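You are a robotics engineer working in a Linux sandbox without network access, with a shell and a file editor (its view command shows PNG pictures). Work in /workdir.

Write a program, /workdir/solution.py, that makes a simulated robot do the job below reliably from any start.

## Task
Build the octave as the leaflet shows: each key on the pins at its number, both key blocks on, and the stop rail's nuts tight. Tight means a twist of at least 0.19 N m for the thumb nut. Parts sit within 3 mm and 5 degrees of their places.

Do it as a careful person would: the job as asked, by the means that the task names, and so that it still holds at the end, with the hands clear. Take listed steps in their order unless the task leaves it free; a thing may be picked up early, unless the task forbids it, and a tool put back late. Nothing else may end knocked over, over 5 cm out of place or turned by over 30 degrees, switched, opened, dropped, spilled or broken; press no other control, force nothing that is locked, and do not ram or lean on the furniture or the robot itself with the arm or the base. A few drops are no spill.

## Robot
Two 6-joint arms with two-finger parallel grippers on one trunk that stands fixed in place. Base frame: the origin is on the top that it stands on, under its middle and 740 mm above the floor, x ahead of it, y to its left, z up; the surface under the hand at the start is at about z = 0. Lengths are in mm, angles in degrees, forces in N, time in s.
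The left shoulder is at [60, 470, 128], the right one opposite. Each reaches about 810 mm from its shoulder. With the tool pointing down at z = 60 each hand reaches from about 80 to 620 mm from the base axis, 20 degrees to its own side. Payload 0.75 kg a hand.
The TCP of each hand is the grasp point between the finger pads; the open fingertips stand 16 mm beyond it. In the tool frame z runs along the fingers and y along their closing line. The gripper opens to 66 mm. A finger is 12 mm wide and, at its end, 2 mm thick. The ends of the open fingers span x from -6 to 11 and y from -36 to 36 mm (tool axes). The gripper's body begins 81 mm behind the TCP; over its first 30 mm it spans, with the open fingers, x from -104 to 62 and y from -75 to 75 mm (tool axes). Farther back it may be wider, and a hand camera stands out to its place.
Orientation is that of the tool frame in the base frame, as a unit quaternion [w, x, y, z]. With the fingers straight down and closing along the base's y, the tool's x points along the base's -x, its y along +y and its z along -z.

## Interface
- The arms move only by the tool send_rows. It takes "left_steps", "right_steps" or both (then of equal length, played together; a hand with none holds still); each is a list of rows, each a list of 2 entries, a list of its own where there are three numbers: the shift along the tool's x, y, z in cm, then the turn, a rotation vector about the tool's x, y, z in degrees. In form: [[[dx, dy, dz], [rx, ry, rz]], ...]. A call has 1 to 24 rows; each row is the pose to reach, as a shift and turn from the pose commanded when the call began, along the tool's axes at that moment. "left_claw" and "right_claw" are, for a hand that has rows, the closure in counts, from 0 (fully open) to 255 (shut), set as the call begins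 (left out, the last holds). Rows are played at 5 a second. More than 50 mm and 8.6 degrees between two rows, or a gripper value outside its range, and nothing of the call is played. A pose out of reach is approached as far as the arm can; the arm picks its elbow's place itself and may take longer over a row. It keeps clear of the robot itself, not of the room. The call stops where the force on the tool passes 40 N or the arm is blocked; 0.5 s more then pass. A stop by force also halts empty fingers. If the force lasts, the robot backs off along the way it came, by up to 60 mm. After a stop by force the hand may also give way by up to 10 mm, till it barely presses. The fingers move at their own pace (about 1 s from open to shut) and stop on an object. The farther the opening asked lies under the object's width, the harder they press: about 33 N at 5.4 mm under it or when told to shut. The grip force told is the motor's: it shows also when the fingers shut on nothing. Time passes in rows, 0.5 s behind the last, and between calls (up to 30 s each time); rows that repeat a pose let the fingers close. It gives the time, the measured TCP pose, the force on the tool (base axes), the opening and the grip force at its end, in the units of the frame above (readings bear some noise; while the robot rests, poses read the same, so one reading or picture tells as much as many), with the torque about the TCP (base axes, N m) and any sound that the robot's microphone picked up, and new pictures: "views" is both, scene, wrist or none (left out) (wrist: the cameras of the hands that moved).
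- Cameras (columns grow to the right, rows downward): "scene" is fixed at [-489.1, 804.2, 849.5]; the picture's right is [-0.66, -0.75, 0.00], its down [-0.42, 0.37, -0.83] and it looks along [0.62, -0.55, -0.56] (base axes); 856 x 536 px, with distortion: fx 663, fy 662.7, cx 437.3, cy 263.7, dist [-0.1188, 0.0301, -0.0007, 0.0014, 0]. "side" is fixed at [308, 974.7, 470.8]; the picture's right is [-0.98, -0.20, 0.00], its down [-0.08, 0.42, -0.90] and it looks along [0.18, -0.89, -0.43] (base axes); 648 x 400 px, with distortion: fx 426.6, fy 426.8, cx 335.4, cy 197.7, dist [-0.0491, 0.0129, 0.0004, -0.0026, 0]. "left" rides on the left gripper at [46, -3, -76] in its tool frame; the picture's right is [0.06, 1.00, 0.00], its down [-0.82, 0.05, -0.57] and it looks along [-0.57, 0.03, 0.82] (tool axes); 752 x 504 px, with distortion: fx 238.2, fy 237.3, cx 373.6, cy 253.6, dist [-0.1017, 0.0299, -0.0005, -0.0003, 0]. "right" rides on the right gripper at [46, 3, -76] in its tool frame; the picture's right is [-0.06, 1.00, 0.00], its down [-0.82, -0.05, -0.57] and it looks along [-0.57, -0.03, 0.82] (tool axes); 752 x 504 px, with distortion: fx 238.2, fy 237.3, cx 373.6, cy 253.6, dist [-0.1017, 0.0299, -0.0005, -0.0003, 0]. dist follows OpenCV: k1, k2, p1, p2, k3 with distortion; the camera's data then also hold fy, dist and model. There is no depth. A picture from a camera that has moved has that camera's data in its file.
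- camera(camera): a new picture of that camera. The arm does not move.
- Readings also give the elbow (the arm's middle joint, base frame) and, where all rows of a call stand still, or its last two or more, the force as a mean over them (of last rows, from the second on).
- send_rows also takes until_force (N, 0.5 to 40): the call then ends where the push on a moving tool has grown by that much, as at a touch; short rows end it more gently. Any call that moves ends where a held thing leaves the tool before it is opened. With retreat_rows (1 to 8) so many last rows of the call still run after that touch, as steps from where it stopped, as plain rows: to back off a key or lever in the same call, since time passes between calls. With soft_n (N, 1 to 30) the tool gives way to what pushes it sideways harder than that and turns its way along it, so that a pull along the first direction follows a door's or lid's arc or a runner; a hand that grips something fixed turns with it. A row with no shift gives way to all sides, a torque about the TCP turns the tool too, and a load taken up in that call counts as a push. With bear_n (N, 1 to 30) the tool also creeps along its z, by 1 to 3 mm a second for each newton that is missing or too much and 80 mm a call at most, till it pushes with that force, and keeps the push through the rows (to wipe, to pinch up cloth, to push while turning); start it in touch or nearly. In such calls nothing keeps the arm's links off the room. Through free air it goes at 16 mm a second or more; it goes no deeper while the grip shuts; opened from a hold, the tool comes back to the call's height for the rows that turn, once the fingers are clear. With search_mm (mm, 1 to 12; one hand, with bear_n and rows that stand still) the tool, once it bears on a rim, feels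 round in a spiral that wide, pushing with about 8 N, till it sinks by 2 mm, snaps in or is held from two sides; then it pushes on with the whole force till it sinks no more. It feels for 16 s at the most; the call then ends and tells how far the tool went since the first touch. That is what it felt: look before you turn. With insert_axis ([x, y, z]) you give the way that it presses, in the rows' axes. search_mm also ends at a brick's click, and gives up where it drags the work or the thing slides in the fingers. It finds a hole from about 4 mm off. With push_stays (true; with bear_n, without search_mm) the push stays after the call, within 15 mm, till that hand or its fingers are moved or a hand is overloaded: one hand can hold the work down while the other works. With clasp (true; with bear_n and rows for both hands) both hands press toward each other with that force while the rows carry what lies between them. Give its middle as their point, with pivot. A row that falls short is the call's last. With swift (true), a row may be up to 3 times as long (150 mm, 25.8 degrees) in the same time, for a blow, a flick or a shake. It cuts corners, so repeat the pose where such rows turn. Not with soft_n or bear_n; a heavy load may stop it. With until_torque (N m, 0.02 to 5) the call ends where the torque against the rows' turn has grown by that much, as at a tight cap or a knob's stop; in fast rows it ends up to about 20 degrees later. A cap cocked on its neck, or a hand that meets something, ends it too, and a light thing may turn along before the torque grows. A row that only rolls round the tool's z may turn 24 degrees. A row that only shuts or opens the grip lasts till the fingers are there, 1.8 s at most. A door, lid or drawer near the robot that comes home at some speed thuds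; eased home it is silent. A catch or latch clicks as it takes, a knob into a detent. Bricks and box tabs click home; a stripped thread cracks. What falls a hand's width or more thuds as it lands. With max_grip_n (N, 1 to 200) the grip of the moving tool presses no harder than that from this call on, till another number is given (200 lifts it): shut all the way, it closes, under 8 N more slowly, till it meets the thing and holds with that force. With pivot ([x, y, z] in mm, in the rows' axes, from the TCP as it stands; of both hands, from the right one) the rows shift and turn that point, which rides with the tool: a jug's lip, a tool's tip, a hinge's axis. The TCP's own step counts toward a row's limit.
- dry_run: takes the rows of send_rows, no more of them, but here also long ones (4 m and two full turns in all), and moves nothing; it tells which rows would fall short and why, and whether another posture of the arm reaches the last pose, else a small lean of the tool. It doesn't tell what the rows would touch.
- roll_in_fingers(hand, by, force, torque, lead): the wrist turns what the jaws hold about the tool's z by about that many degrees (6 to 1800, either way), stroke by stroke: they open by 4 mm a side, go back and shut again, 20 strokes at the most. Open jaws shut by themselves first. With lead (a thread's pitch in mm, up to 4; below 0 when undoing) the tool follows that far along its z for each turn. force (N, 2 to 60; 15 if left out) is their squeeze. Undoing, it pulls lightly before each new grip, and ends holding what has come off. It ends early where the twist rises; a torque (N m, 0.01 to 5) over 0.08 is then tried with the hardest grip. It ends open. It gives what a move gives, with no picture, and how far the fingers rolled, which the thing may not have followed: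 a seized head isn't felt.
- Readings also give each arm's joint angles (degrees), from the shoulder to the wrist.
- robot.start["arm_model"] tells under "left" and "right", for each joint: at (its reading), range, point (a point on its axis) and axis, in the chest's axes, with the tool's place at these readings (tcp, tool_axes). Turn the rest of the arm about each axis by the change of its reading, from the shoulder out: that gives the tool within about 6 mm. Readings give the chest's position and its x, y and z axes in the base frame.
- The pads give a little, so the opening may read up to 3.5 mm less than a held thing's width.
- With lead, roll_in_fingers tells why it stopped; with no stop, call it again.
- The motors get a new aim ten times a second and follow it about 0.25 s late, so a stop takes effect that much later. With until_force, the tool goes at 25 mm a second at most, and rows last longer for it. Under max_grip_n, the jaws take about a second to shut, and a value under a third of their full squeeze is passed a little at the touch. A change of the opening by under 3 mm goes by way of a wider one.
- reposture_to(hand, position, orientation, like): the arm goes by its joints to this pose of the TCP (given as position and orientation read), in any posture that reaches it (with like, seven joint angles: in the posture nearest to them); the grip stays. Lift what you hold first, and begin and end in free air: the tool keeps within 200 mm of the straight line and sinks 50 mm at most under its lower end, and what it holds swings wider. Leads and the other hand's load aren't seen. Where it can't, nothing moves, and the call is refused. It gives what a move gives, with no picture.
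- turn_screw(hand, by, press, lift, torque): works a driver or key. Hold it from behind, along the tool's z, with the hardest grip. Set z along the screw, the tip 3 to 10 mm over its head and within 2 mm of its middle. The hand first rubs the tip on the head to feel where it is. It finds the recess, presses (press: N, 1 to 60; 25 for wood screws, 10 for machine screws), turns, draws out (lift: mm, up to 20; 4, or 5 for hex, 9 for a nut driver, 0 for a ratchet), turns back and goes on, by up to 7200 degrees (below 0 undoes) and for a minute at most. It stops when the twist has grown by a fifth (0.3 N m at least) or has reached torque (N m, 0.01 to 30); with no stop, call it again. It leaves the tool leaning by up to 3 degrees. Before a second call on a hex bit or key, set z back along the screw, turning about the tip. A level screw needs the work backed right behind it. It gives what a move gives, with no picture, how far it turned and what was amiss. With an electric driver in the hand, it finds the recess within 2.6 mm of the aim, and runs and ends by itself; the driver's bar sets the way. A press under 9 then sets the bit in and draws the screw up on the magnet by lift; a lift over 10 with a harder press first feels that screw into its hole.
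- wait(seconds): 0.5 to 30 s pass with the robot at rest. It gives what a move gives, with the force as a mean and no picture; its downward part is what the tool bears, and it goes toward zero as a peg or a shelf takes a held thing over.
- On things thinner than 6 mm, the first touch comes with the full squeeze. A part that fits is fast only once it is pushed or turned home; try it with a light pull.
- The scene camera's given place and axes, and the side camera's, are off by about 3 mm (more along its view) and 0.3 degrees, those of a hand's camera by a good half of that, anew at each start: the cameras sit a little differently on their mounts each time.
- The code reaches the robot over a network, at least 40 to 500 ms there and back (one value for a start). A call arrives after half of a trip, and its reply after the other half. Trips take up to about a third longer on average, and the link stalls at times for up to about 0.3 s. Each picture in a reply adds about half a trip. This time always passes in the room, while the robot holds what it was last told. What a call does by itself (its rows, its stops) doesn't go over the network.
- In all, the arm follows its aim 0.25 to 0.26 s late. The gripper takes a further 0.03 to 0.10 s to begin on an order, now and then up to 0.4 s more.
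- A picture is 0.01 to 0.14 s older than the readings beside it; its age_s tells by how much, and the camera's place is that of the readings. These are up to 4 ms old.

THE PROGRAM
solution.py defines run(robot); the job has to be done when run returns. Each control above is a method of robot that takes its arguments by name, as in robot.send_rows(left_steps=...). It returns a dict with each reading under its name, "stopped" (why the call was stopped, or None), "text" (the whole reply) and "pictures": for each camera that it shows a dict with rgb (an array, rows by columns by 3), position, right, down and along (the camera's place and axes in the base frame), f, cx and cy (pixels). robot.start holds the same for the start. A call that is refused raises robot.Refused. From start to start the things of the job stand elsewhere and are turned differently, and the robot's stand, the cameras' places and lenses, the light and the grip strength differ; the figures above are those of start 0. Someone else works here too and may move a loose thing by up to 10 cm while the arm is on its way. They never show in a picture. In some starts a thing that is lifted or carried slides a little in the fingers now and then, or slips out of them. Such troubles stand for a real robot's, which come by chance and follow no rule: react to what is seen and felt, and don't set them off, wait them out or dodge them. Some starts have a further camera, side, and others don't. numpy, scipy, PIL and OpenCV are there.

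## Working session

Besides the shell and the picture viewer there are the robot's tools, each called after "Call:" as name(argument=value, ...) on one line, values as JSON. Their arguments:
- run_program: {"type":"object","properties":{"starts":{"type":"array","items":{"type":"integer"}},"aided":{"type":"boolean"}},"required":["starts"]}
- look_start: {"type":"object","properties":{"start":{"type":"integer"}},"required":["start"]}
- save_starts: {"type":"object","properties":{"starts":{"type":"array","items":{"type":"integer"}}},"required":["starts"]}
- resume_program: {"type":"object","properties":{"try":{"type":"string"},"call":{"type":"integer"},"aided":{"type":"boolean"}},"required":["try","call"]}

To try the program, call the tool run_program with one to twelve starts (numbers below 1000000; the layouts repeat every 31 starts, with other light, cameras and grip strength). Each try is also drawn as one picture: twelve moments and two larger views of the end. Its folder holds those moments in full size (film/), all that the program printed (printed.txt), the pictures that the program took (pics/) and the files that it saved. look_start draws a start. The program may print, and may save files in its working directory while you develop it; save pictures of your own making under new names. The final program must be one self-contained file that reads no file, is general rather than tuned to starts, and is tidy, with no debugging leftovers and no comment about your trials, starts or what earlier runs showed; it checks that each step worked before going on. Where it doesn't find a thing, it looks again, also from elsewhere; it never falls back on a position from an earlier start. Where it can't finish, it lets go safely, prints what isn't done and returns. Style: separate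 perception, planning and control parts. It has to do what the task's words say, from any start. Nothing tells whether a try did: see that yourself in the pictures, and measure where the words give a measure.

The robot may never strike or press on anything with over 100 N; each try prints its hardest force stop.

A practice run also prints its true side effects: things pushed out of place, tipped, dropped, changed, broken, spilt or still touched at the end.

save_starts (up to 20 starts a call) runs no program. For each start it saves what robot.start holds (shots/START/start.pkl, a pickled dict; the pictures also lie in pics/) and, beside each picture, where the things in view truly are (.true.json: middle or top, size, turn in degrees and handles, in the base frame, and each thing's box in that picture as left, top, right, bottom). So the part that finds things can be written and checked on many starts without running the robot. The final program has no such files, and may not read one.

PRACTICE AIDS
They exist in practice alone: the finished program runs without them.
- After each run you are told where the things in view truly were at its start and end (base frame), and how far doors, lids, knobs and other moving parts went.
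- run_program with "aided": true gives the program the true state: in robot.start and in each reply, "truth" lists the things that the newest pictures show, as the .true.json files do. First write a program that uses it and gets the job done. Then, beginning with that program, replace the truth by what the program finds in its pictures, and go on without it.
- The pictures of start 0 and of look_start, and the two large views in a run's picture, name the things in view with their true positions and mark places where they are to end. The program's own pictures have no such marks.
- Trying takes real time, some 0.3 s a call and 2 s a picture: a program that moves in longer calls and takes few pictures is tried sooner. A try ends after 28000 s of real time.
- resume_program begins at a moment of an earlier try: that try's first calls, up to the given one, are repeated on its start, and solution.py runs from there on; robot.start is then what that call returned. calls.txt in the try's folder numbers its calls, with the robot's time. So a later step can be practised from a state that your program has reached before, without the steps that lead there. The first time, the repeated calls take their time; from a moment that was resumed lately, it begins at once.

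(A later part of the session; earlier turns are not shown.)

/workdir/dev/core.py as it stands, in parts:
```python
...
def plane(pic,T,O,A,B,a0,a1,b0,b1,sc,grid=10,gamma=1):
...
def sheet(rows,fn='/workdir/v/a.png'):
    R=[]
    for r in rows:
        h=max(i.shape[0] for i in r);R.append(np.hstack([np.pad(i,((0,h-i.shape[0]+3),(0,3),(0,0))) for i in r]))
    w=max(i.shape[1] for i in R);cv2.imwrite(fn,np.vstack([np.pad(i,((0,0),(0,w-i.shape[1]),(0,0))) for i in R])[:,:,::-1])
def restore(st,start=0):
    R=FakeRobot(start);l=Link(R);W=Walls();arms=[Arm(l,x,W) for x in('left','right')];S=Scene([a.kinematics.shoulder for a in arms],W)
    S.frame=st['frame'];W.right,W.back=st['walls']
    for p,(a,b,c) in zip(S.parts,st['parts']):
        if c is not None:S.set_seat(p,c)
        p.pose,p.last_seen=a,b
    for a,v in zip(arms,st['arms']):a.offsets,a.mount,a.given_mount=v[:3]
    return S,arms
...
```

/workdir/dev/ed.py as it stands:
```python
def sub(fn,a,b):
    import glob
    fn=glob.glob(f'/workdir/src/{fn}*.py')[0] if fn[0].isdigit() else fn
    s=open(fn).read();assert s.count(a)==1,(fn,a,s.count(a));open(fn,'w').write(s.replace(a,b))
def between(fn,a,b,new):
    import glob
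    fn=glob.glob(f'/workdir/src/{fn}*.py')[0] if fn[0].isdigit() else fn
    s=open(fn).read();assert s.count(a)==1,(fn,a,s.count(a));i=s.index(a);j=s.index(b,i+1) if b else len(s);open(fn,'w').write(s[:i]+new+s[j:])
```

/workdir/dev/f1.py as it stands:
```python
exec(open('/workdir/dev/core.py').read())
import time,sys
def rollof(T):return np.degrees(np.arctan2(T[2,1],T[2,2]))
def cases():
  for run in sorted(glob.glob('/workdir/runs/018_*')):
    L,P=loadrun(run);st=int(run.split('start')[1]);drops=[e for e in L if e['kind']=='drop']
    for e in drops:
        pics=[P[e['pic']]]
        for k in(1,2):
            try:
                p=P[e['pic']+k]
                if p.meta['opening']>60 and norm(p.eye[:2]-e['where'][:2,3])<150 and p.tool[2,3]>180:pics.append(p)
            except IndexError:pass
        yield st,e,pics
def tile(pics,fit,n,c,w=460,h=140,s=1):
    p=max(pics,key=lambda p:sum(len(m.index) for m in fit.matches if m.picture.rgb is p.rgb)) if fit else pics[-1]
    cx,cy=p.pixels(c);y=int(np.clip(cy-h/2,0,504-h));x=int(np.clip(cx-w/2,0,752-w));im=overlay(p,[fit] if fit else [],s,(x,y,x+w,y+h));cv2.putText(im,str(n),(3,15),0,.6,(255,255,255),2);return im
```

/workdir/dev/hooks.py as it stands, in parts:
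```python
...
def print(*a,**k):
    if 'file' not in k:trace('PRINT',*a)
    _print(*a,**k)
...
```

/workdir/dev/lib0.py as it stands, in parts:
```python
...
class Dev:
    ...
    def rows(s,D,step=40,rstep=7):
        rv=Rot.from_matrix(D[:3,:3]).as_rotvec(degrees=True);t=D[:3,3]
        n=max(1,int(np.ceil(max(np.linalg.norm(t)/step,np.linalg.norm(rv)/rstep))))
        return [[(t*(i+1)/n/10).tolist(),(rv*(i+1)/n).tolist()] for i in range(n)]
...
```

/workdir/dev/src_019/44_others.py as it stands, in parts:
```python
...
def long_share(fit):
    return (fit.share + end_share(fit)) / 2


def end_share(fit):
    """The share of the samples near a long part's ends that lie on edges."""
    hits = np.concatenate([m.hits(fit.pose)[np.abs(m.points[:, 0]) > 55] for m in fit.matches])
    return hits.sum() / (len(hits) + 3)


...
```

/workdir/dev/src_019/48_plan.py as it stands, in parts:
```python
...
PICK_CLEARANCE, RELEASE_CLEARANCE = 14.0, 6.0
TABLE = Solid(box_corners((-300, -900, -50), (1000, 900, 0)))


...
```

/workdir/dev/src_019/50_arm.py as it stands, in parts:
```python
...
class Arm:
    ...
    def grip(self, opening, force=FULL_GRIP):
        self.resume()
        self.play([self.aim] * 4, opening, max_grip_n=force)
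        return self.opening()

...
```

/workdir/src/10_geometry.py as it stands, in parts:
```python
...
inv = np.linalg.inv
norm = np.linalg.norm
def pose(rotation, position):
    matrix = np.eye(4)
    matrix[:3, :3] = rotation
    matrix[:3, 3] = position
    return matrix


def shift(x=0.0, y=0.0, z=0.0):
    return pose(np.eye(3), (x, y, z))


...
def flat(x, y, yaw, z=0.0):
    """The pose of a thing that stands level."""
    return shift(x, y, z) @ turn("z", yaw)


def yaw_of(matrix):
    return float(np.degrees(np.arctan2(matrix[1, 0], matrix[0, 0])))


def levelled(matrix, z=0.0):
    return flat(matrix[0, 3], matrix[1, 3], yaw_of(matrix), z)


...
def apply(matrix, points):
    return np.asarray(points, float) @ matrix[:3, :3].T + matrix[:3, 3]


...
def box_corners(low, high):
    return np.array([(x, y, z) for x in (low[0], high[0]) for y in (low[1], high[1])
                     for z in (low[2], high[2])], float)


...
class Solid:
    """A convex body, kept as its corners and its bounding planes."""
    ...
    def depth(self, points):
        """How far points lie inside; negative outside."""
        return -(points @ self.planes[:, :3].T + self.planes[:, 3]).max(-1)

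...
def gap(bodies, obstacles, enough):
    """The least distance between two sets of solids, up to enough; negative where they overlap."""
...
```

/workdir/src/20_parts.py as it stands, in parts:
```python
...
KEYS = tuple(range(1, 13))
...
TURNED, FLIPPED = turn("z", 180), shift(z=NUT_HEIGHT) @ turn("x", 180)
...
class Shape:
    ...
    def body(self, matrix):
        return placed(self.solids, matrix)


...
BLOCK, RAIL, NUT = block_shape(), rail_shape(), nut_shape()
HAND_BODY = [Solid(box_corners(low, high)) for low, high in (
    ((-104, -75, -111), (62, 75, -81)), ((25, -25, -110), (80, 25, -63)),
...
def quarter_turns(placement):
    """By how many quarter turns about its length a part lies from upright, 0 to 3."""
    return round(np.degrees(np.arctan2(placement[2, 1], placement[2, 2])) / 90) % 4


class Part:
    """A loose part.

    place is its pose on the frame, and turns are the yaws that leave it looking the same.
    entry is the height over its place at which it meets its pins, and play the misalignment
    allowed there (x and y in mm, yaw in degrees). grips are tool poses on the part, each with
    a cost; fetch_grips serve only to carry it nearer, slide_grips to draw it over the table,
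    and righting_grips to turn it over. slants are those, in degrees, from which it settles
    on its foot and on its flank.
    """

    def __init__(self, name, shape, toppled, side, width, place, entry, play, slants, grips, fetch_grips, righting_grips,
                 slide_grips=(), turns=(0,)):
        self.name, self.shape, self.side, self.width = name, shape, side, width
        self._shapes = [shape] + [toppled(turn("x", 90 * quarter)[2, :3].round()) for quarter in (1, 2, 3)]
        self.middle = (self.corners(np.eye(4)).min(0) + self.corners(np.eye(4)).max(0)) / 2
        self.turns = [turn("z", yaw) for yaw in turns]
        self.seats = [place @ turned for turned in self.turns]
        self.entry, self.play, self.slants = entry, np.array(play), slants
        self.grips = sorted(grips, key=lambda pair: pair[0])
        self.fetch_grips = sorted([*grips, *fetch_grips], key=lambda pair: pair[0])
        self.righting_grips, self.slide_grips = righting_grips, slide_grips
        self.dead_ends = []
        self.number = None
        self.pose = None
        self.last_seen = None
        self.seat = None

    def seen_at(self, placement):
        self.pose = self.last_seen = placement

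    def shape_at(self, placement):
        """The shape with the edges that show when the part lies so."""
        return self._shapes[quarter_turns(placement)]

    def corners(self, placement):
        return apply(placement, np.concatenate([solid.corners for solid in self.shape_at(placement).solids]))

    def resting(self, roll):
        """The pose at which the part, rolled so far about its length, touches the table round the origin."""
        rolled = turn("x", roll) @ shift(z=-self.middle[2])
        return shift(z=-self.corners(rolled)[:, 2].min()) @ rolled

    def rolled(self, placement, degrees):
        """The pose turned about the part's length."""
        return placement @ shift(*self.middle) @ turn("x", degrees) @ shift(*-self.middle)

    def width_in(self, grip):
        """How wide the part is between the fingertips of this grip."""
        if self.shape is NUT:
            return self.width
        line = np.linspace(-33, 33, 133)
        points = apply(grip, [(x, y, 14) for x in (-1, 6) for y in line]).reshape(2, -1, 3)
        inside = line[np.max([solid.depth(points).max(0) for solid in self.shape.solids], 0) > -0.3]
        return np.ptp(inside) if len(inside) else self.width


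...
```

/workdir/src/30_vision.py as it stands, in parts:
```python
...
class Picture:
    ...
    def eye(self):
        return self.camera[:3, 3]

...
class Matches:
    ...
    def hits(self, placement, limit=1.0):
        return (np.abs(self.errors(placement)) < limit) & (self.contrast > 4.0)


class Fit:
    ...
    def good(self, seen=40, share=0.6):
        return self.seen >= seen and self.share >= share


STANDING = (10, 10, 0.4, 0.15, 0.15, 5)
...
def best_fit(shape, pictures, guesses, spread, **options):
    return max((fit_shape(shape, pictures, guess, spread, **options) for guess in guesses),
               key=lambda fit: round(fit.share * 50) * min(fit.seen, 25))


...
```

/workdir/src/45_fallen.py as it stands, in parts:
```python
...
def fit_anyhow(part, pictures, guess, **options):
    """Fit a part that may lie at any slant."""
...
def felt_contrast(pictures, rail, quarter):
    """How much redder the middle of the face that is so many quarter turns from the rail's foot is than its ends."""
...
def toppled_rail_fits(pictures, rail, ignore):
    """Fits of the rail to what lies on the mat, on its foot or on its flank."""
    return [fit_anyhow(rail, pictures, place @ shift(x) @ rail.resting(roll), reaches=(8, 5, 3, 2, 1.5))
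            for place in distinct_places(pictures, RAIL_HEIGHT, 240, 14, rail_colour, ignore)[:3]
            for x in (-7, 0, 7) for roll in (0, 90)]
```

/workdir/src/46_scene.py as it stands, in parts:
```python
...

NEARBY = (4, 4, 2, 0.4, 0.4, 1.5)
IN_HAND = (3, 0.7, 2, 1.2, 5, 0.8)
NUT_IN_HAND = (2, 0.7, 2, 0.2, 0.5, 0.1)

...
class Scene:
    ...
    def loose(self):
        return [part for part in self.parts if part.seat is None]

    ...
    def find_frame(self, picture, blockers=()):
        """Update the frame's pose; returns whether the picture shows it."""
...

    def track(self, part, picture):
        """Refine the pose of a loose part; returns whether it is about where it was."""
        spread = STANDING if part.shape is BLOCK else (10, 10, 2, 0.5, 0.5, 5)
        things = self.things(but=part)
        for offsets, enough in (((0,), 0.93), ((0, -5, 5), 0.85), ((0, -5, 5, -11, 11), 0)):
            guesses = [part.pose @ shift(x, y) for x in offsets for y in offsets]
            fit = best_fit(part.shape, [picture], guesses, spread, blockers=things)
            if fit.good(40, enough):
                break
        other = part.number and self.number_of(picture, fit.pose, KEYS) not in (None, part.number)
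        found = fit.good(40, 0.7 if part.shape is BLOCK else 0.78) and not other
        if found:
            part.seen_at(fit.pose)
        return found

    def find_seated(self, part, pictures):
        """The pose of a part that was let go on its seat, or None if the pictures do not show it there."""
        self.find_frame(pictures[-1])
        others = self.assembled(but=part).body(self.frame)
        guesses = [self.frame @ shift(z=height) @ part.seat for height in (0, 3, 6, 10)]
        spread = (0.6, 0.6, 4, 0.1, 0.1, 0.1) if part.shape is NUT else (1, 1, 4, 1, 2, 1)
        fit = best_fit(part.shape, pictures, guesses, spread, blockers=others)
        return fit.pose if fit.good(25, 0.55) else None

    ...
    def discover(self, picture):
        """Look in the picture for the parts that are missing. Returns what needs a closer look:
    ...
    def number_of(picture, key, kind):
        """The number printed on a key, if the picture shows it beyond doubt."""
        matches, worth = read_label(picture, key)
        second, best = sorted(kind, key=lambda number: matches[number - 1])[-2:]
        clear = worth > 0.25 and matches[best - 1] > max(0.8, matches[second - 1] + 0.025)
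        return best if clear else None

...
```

```bash
cd /workdir && cat > /tmp/e2.py <<'EOF'
exec(open('dev/ed.py').read())
sub('20','''class Part:
    """A loose part.
''','''def stands_plainly(placement):
    """Whether a part stands on its foot on the table."""
    return placement[2, 2] > 0.999 and abs(placement[2, 3]) < 5


def is_plain(grip):
    """Whether a grip takes a part from its top and by its flanks."""
    return abs(grip[1, 1]) > 0.8 and grip[2, 2] < 0


class Part:
    """A loose part.
''')
sub('20','''    def rolled(self, placement, degrees):''','''    def settled(self, placement):
        """Where the part comes to lie on the table when it is let go at a slant."""
        lying = levelled(placement) @ self.resting(90 * quarter_turns(placement))
        lowest = self.corners(placement)[:, 2].argmin()
        return shift(*(self.corners(placement) - self.corners(lying))[lowest, :2]) @ lying

    def rolled(self, placement, degrees):''')
sub('20','''        if self.shape is NUT:
            return self.width
        line''','''        if self.shape is NUT or is_plain(grip):
            return self.width
        line''')
sub('20','''        self.last_seen = None
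        self.seat = None

    def seen_at(self, placement):
        self.pose = self.last_seen = placement
''','''        self.last_seen = None
        self.lost_at = None
        self.seat = None

    def seen_at(self, placement):
        self.pose = self.last_seen = self.lost_at = placement
''')
between('46','    def track(self, part, picture):','    def find_seated','''    def refit(self, part, placement, pictures):
        """The best fit of a loose part near a pose."""
        spread = STANDING if part.shape is BLOCK else RESTING
        spread = spread if stands_plainly(placement) or part.shape is NUT else SLANTING
        level = inv(placement) @ levelled(placement, placement[2, 3])
        things = self.things(but=part)
        for offsets, enough in (((0,), 0.93), ((0, -5, 5), 0.85), ((0, -5, 5, -11, 11), 0)):
            guesses = [placement @ level @ shift(x, y) @ inv(level) for x in offsets for y in offsets]
            fit = best_fit(part.shape_at(placement), pictures, guesses, spread, blockers=things, pivot=level)
            if fit.good(40, enough):
                break
        return fit

    def track(self, part, picture):
        """Refine the pose of a loose part from close by; returns whether it is about where it was."""
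        fit = self.refit(part, part.pose, [picture])
        if part.shape is NUT and quarter_turns(part.pose) % 2 == 0:
            flipped = self.refit(part, part.pose @ FLIPPED, [picture])
            fit = flipped if flipped.share > fit.share + 0.04 else fit
        other = part.number and self.number_of(picture, fit.pose, KEYS) not in (None, part.number)
        enough = 0.55 if not stands_plainly(part.pose) else 0.7 if part.shape is BLOCK else 0.78
        found = fit.good(40, enough) and not other
        if found:
            part.seen_at(fit.pose)
        return found

    def review(self, pictures):
        """Check the frame and the loose parts that lie under these pictures; what is gone is missing from now on."""
        def above(placement, radius):
            return [picture for picture in pictures if norm(picture.eye[:2] - placement[:2, 3]) < radius]
        for picture in above(self.frame, 220):
            if self.find_frame(picture):
                break
        for part in self.loose():
            if part.pose is not None and above(part.pose, 180):
                fit = self.refit(part, part.pose, above(part.pose, 180))
                if fit.good(40, 0.8):
                    part.seen_at(fit.pose)
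                elif fit.seen >= 40 and fit.share < 0.6:
                    part.pose = None

    def find_fallen(self, part, pictures):
        """Look for a part that may lie on its side or on top of other things."""
        things = self.things() + self.robot

        def ignore(spot):
            far = min(norm(picture.eye[:2] - spot[:2]) for picture in pictures) > 260
            return far or any(solid.depth(np.array(spot)) > -1.5 for solid in things)
        finder = {BLOCK: fallen_block_fits, RAIL: toppled_rail_fits, NUT: fallen_nut_fits}.get(part.shape, fallen_key_fits)
        fits = [fit_anyhow(part, pictures, fit.pose, reaches=(2.5, 1.5), blockers=things) for fit in finder(pictures, part, ignore)]
        fits = [fit for fit in fits if fit.good(60, 0.55) and gap(part.shape_at(fit.pose).body(fit.pose), [TABLE, *things], 0) > -4]
        if fits:
            part.seen_at(max(fits, key=long_share).pose)

''')
sub('46','''NEARBY = (4, 4, 2, 0.4, 0.4, 1.5)
''','''NEARBY = (4, 4, 2, 0.4, 0.4, 1.5)
RESTING, SLANTING = (10, 10, 2, 0.5, 0.5, 5), (10, 10, 2, 4, 1.5, 5)
''')
sub('48','''TABLE = Solid(box_corners((-300, -900, -50), (1000, 900, 0)))
''','')
sub('20','''HAND_BODY = [''','''TABLE = Solid(box_corners((-300, -900, -50), (1000, 900, 0)))
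HAND_BODY = [''')
sub('44','''    return (fit.share + end_share(fit)) / 2
''','''    """The share of samples on edges, with those at a long part's ends counting more."""
    return (fit.share + end_share(fit)) / 2
''')
sub('44','''    return hits.sum() / (len(hits) + 3)
''','''    return hits.sum() / (len(hits) + 3)
''')
EOF
python3 /tmp/e2.py
cat > dev/g1.py <<'EOF'
exec(open('/workdir/dev/f1.py').read())
ims=[];n=0;which=sys.argv[1];only=list(map(int,sys.argv[2:]))
for st,e,pics in cases():
    if e['part'] not in dict(k=range(12),b=(12,13),r=(14,),n=(15,16))[which]:continue
    n+=1
    if only and n not in only:continue
    S,arms=restore(pics[-1].meta['state']);part=S.parts[e['part']];t=time.time();part.pose=None;part.last_seen=part.lost_at=e['where']
    before={p:p.pose for p in S.loose() if p.pose is not None}
    S.review(pics);gone=[p.name for p in before if p.pose is None];t1=time.time()-t
    hints=[h for p in pics for h in S.discover(p)];t2=time.time()-t
    how='discover' if part.pose is not None else 'fallen'
    if part.pose is None:S.find_fallen(part,pics)
    fit=part.pose is not None and S.refit(part,part.pose,pics)
    c=apply(part.pose,part.middle) if fit else e['where'][:3,3]
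    tr=min(pics[-1].meta['truth'],key=lambda t:norm(np.array(t['centre'])-c))
    print(n,st,part.name,len(pics),how,'gone',gone,fit and (fit.seen,round(float(fit.share),2),c.round(0).tolist(),round(rollof(fit.pose)),round(np.degrees(np.arcsin(fit.pose[2,0])))),tr['centre'] if which!='n' else '',tr.get('tilt'),f'{t1:.0f} {t2:.0f} {time.time()-t:.0f}s',flush=True)
    ims.append(tile(pics,fit,n,c,*dict(k=(460,140,1),b=(230,170,1.5),r=(340,200,1),n=(60,60,3))[which]))
k=dict(k=3,b=4,r=4,n=7)[which]
sheet([ims[i:i+k] for i in range(0,len(ims),k)],f'/workdir/v/f{which}.png')
EOF
(timeout 560 python3 dev/g1.py k > /tmp/k.txt 2>&1 &) ; timeout 560 python3 dev/g1.py b; cat /tmp/k.txt
```

```text
1 33 left key block 2 fallen gone [] (333, 0.87, [214.0, 477.0, 20.0], -91, -1) [212.0, 481.0, 20.0] 90 0 9 13s
2 33 right key block 3 fallen gone [] (464, 0.89, [312.0, -465.0, 19.0], 91, 0) [325.0, -459.0, 20.0] 90 1 10 16s
3 34 left key block 3 fallen gone [] (514, 0.81, [265.0, 425.0, 21.0], -91, 0) [266.0, 422.0, 20.0] 90 1 10 19s
4 34 right key block 3 fallen gone [] (583, 0.88, [322.0, -494.0, 21.0], 0, 0) [314.0, -494.0, 24.0] 0 2 10 15s
5 35 left key block 3 fallen gone [] (632, 0.84, [380.0, 408.0, 24.0], 1, 0) [378.0, 411.0, 24.0] 0 1 14 24s
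6 35 right key block 3 fallen gone [] (664, 0.8, [253.0, -498.0, 22.0], 0, 0) [253.0, -498.0, 24.0] 0 1 15 23s
7 36 left key block 3 fallen gone [] (635, 0.83, [270.0, 440.0, 22.0], 0, 0) [270.0, 440.0, 24.0] 0 1 12 21s
8 36 right key block 3 fallen gone [] False [340.0, -501.0, 39.0] 12 0 17 23s
9 38 left key block 3 fallen gone [] (467, 0.85, [304.0, 428.0, 20.0], -92, 0) [307.0, 427.0, 20.0] 90 2 14 20s
10 38 right key block 3 fallen gone [] (524, 0.81, [321.0, -502.0, 32.0], 89, -9) [321.0, -503.0, 32.0] 87 3 13 21s
11 39 left key block 3 fallen gone [] (645, 0.87, [368.0, 418.0, 23.0], 0, 0) [367.0, 418.0, 24.0] 0 1 15 22s
12 39 right key block 3 fallen gone [] False [250.0, -451.0, 43.0] 16 0 14 19s
13 42 left key block 3 fallen gone [] (693, 0.85, [267.0, 436.0, 25.0], -1, 0) [278.0, 437.0, 24.0] 0 3 17 24s
14 42 right key block 3 fallen gone ['key 8'] (674, 0.7, [300.0, -420.0, 48.0], 0, 0) [298.0, -421.0, 50.0] 0 6 22 31s
15 44 left key block 2 fallen gone [] (355, 0.79, [319.0, 407.0, 32.0], 93, -11) [323.0, 405.0, 34.0] 90 0 10 17s
16 44 right key block 3 fallen gone ['key 11'] (698, 0.84, [310.0, -508.0, 24.0], 0, 0) [312.0, -510.0, 24.0] 0 2 9 16s
1 33 key 3 3 fallen gone [] (676, 0.92, [394.0, 263.0, 11.0], 91, -1) [397.0, 270.0, 9.0] 90 1 10 18s
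2 33 key 5 3 fallen gone [] (644, 0.88, [395.0, 262.0, 16.0], 90, -1) [397.0, 269.0, 9.0] 90 3 10 21s
3 33 key 9 3 fallen gone [] (604, 0.93, [412.0, -29.0, 66.0], -107, -13) [419.0, -22.0, 66.0] 107 2 9 25s
4 33 key 11 3 discover gone [] (479, 0.98, [405.0, -193.0, 15.0], 0, 0) [415.0, -185.0, 19.0] 0 1 10 10s
5 34 key 1 3 discover gone [] (638, 0.99, [376.0, 301.0, 18.0], 0, 0) [377.0, 296.0, 19.0] 0 0 13 13s
6 34 key 6 3 fallen gone [] (211, 1.0, [375.0, 301.0, 17.0], 6, 0) [377.0, 296.0, 19.0] 0 1 12 21s
7 34 key 7 3 discover gone [] (486, 0.79, [400.0, -293.0, 17.0], 0, 0) [393.0, -295.0, 19.0] 0 13 20 23s
8 34 key 11 3 discover gone [] (537, 0.95, [324.0, -316.0, 17.0], 0, 0) [316.0, -318.0, 19.0] 0 2 13 13s
9 35 key 1 3 fallen gone ['key 4'] (645, 0.89, [389.0, 252.0, 19.0], -63, 0) [387.0, 255.0, 19.0] 63 3 16 26s
10 35 key 3 3 fallen gone [] (653, 0.83, [380.0, 29.0, 81.0], -72, -13) [378.0, 32.0, 80.0] 73 1 8 24s
11 35 key 9 3 discover gone [] (477, 0.98, [413.0, -182.0, 18.0], 0, 0) [412.0, -179.0, 19.0] 0 1 11 12s
12 35 key 12 3 discover gone [] (619, 1.0, [391.0, -225.0, 17.0], 0, 0) [390.0, -222.0, 19.0] 0 1 9 9s
13 36 key 2 3 fallen gone [] (257, 0.58, [377.0, -195.0, 63.0], -6, 5) [439.0, -205.0, 19.0] 0 1 9 23s
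14 36 key 6 3 fallen gone [] False [361.0, 29.0, 74.0] 70 1 11 25s
15 36 key 9 3 discover gone [] (453, 0.97, [314.0, -279.0, 19.0], 0, 0) [314.0, -278.0, 19.0] 0 1 14 14s
16 38 key 2 3 fallen gone [] (509, 0.94, [418.0, 51.0, 48.0], 0, -1) [421.0, 49.0, 49.0] 1 1 10 23s
17 38 key 3 3 fallen gone [] (688, 0.97, [386.0, 111.0, 10.0], -90, -1) [390.0, 111.0, 9.0] 90 1 11 23s
```

```bash
cd /workdir && timeout 280 python3 dev/g1.py r; timeout 280 python3 dev/g1.py n; tail -n +18 /tmp/k.txt
```

```text
1 33 stop rail 3 discover gone [] (474, 0.97, [439.0, 442.0, 6.0], 0, 0) [438.0, 448.0, 6.0] 0 0 2 3s
2 34 stop rail 2 discover gone [] (294, 0.94, [467.0, 489.0, 6.0], 0, 0) [470.0, 482.0, 6.0] 0 3 5 5s
3 35 stop rail 2 discover gone [] (200, 1.0, [592.0, 339.0, 6.0], -1, 0) [590.0, 342.0, 6.0] 180 2 6 6s
4 36 stop rail 3 fallen gone [] (486, 0.71, [482.0, 448.0, 9.0], -10, 0) [481.0, 450.0, 7.0] 90 1 7 13s
5 38 stop rail 3 discover gone [] (486, 0.98, [531.0, 437.0, 6.0], 0, 0) [533.0, 434.0, 6.0] 0 1 3 3s
6 39 stop rail 3 fallen gone [] (463, 0.71, [547.0, 365.0, 9.0], 97, 0) [545.0, 363.0, 7.0] 90 2 7 14s
1 33 right thumb nut 3 fallen gone [] (191, 0.9, [557.0, -337.0, 5.0], -179, -2)  0 3 16 20s
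2 33 left thumb nut 3 discover gone [] (207, 0.87, [555.0, -341.0, 7.0], 0, 0)  0 0 13 14s
3 34 right thumb nut 3 discover gone [] (209, 0.79, [530.0, -521.0, 7.0], 0, 0)  0 5 16 19s
4 34 left thumb nut 3 discover gone [] (203, 0.72, [449.0, -484.0, 6.0], 0, 0)  0 5 19 22s
5 35 right thumb nut 2 discover gone [] (140, 0.94, [500.0, -489.0, 9.0], 0, 0)  0 1 9 9s
6 35 left thumb nut 3 fallen gone [] (255, 0.97, [385.0, -480.0, 8.0], 179, 1)  0 1 17 22s
7 36 right thumb nut 3 discover gone [] (211, 0.88, [567.0, -444.0, 8.0], 0, 0)  0 1 14 14s
8 36 left thumb nut 3 discover gone [] (210, 0.93, [529.0, -529.0, 9.0], 0, 0)  0 0 10 11s
9 39 right thumb nut 3 discover gone [] (208, 0.97, [478.0, -458.0, 8.0], 0, 0)  0 0 9 9s
10 39 left thumb nut 3 discover gone [] (205, 0.84, [430.0, -472.0, 7.0], 0, 0)  0 2 12 15s
11 42 right thumb nut 3 discover gone [] (132, 0.76, [554.0, -519.0, 8.0], 0, 0)  0 2 9 10s
12 44 right thumb nut 3 discover gone ['key 11'] (211, 0.91, [536.0, -452.0, 8.0], 0, 0)  90 2 9 9s
13 44 left thumb nut 3 discover gone ['key 11'] (189, 0.97, [536.0, -451.0, 10.0], 0, 0)  90 2 11 11s
18 38 key 8 3 fallen gone [] (624, 0.99, [387.0, -451.0, 9.0], 91, -2) [388.0, -454.0, 9.0] 90 1 11 16s
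19 38 key 9 3 fallen gone [] (518, 0.97, [414.0, -80.0, 54.0], 0, -2) [417.0, -82.0, 54.0] 2 1 11 32s
20 39 key 4 3 discover gone [] (481, 0.98, [410.0, 259.0, 18.0], 0, 0) [409.0, 258.0, 19.0] 0 0 8 8s
21 39 key 5 3 fallen gone [] (575, 0.99, [383.0, 259.0, 56.0], -2, 0) [382.0, 259.0, 56.0] 0 0 12 19s
22 39 key 9 3 fallen gone [] (584, 0.95, [405.0, -51.0, 73.0], -74, -13) [402.0, -50.0, 73.0] 75 1 12 26s
23 39 key 11 3 discover gone [] (470, 0.97, [406.0, -226.0, 15.0], 0, 0) [404.0, -224.0, 19.0] 0 1 9 10s
24 42 key 1 3 discover gone [] (617, 0.95, [357.0, 277.0, 18.0], 0, 0) [366.0, 274.0, 19.0] 0 5 15 15s
25 42 key 5 3 discover gone [] (581, 0.96, [338.0, 199.0, 18.0], 0, 0) [345.0, 196.0, 19.0] 0 1 11 11s
26 42 key 9 3 fallen gone [] False [394.0, -167.0, 36.0] 90 1 11 32s
27 42 key 12 3 discover gone [] (591, 1.0, [380.0, -236.0, 18.0], 0, 0) [380.0, -238.0, 19.0] 0 1 10 10s
28 44 key 1 3 discover gone [] (628, 0.98, [360.0, 278.0, 17.0], 0, 0) [364.0, 277.0, 19.0] 0 0 16 16s
29 44 key 4 3 fallen gone [] (488, 0.94, [396.0, 39.0, 48.0], 0, -1) [398.0, 38.0, 48.0] 1 1 14 27s
```

```bash
cd /workdir && cat > dev/g2.py <<'EOF'
exec(open('/workdir/dev/f1.py').read())
n=dict(k=0,b=0);rows=[]
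for st,e,pics in cases():
    w='k' if e['part']<12 else 'b' if e['part']<14 else None
    if not w:continue
    n[w]+=1
    if (w,n[w]) in(('k',13),('k',14),('k',26),('b',8),('b',12)):
        c=e['where'][:3,3]*(1,1,0)+(0,0,30);print(w,n[w],c,[(t['name'][-9:],t['centre'],t['tilt']) for t in sorted(pics[-1].meta['truth'],key=lambda t:norm(np.array(t['centre'][:2])-c[:2]))[:3]])
        rows.append([tile([p],None,f'{w}{n[w]}',c,460,190) for p in pics])
sheet(rows)
EOF
python3 dev/g2.py
```

```text
k 13 [374.28  17.57  30.  ] [('sharp key', [389.0, 48.0, 42.0], 171), ('ave frame', [373.0, -47.0, 41.0], 0), ('tural key', [363.0, 132.0, 19.0], 0)]
k 14 [370.95  51.97  30.  ] [('sharp key', [389.0, 48.0, 42.0], 173), ('tural key', [361.0, 29.0, 74.0], 70), ('ave frame', [373.0, -47.0, 41.0], 0)]
b 8 [ 333.91 -491.31   30.  ] [('key block', [340.0, -501.0, 39.0], 12), ('tural key', [357.0, -440.0, 19.0], 0), ('sharp key', [410.0, -385.0, 19.0], 0)]
b 12 [ 271.16 -448.86   30.  ] [('key block', [250.0, -451.0, 43.0], 16), ('tural key', [445.0, -427.0, 19.0], 0), ('tural key', [421.0, -339.0, 19.0], 0)]
k 26 [ 389.83 -158.9    30.  ] [('sharp key', [394.0, -167.0, 36.0], 90), ('tural key', [391.0, -251.0, 19.0], 0), ('ave frame', [383.0, -49.0, 41.0], 0)]
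```

View /workdir/v/a.png

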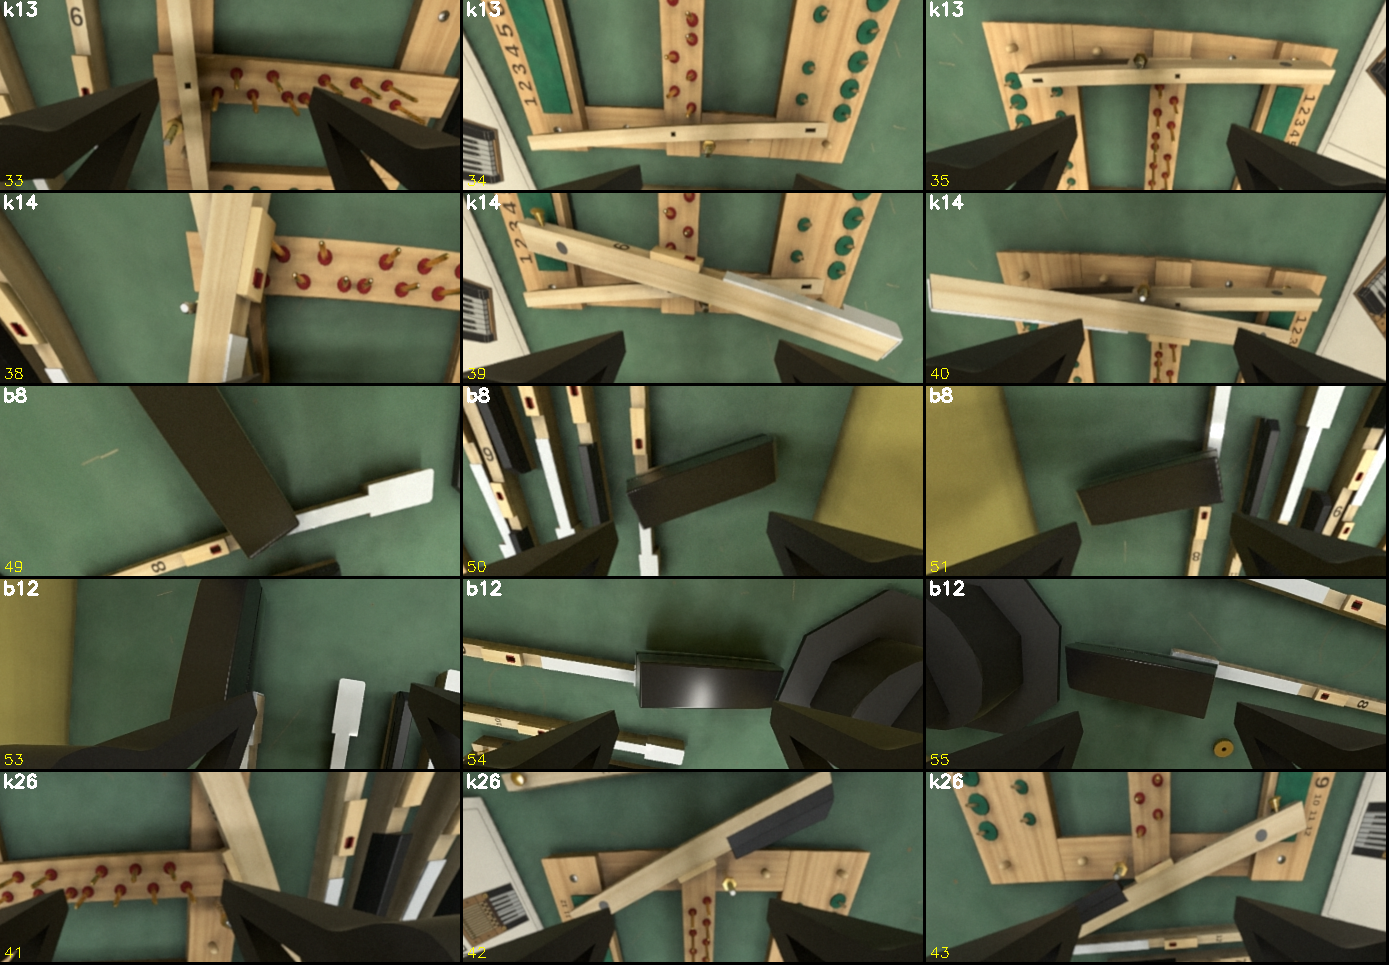

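```bash
cd /workdir && cat > dev/g3.py <<'EOF'
exec(open('/workdir/dev/f1.py').read())
n=0;rows=[]
for st,e,pics in cases():
    if e['part']!=14:continue
    n+=1
    if n not in(3,4,6):continue
    S,arms=restore(pics[-1].meta['state']);part=S.parts[14]
    tr=[t for t in pics[-1].meta['truth'] if 'rail' in t['name']][0];print(tr)
    fits=toppled_rail_fits(pics,part,lambda s:False);f=max(fits,key=long_share);T=flat(*apply(f.pose,part.middle)[:2],yaw_of(f.pose))
    print([felt_contrast(pics,T,q) for q in range(4)],[(p.eye-T[:3,3])@T[:3,:3] for p in pics])
    rows+= [[plane(p,T,(0,0,14 if n>3 else 12),(1,0,0),(0,1,0),-130,130,-20,20,5,10,.7)] for p in pics[:3]]
sheet(rows)
EOF
python3 dev/g3.py
```

```text
{'name': 'key stop rail', 'centre': [590.0, 342.0, 6.0], 'size': [240.0, 14.0, 12.0], 'yaw': 88.0, 'tilt': 180, 'foot_top_z': [0.0, 13.0]}
[None, np.float32(-0.0750889), np.float32(0.7675233), None] [array([ 75.99, 110.13, 186.96]), array([  8.25, 109.23, 281.41])]
{'name': 'key stop rail', 'centre': [481.0, 450.0, 7.0], 'size': [240.0, 14.0, 12.0], 'yaw': -163.0, 'tilt': 90, 'foot_top_z': [0.0, 14.0]}
[None, None, np.float32(-0.011500239), None] [array([-192.2 ,  -61.1 ,  186.08]), array([  8.26, -82.34, 280.92]), array([ -3.12,  54.35, 278.33])]
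{'name': 'key stop rail', 'centre': [545.0, 363.0, 7.0], 'size': [240.0, 14.0, 12.0], 'yaw': -179.0, 'tilt': 90, 'foot_top_z': [0.0, 14.0]}
[None, None, np.float32(-0.010450631), None] [array([-195.04,  -24.09,  185.13]), array([  2.5 , -52.12, 277.8 ]), array([ -0.04,  79.98, 280.46])]
```

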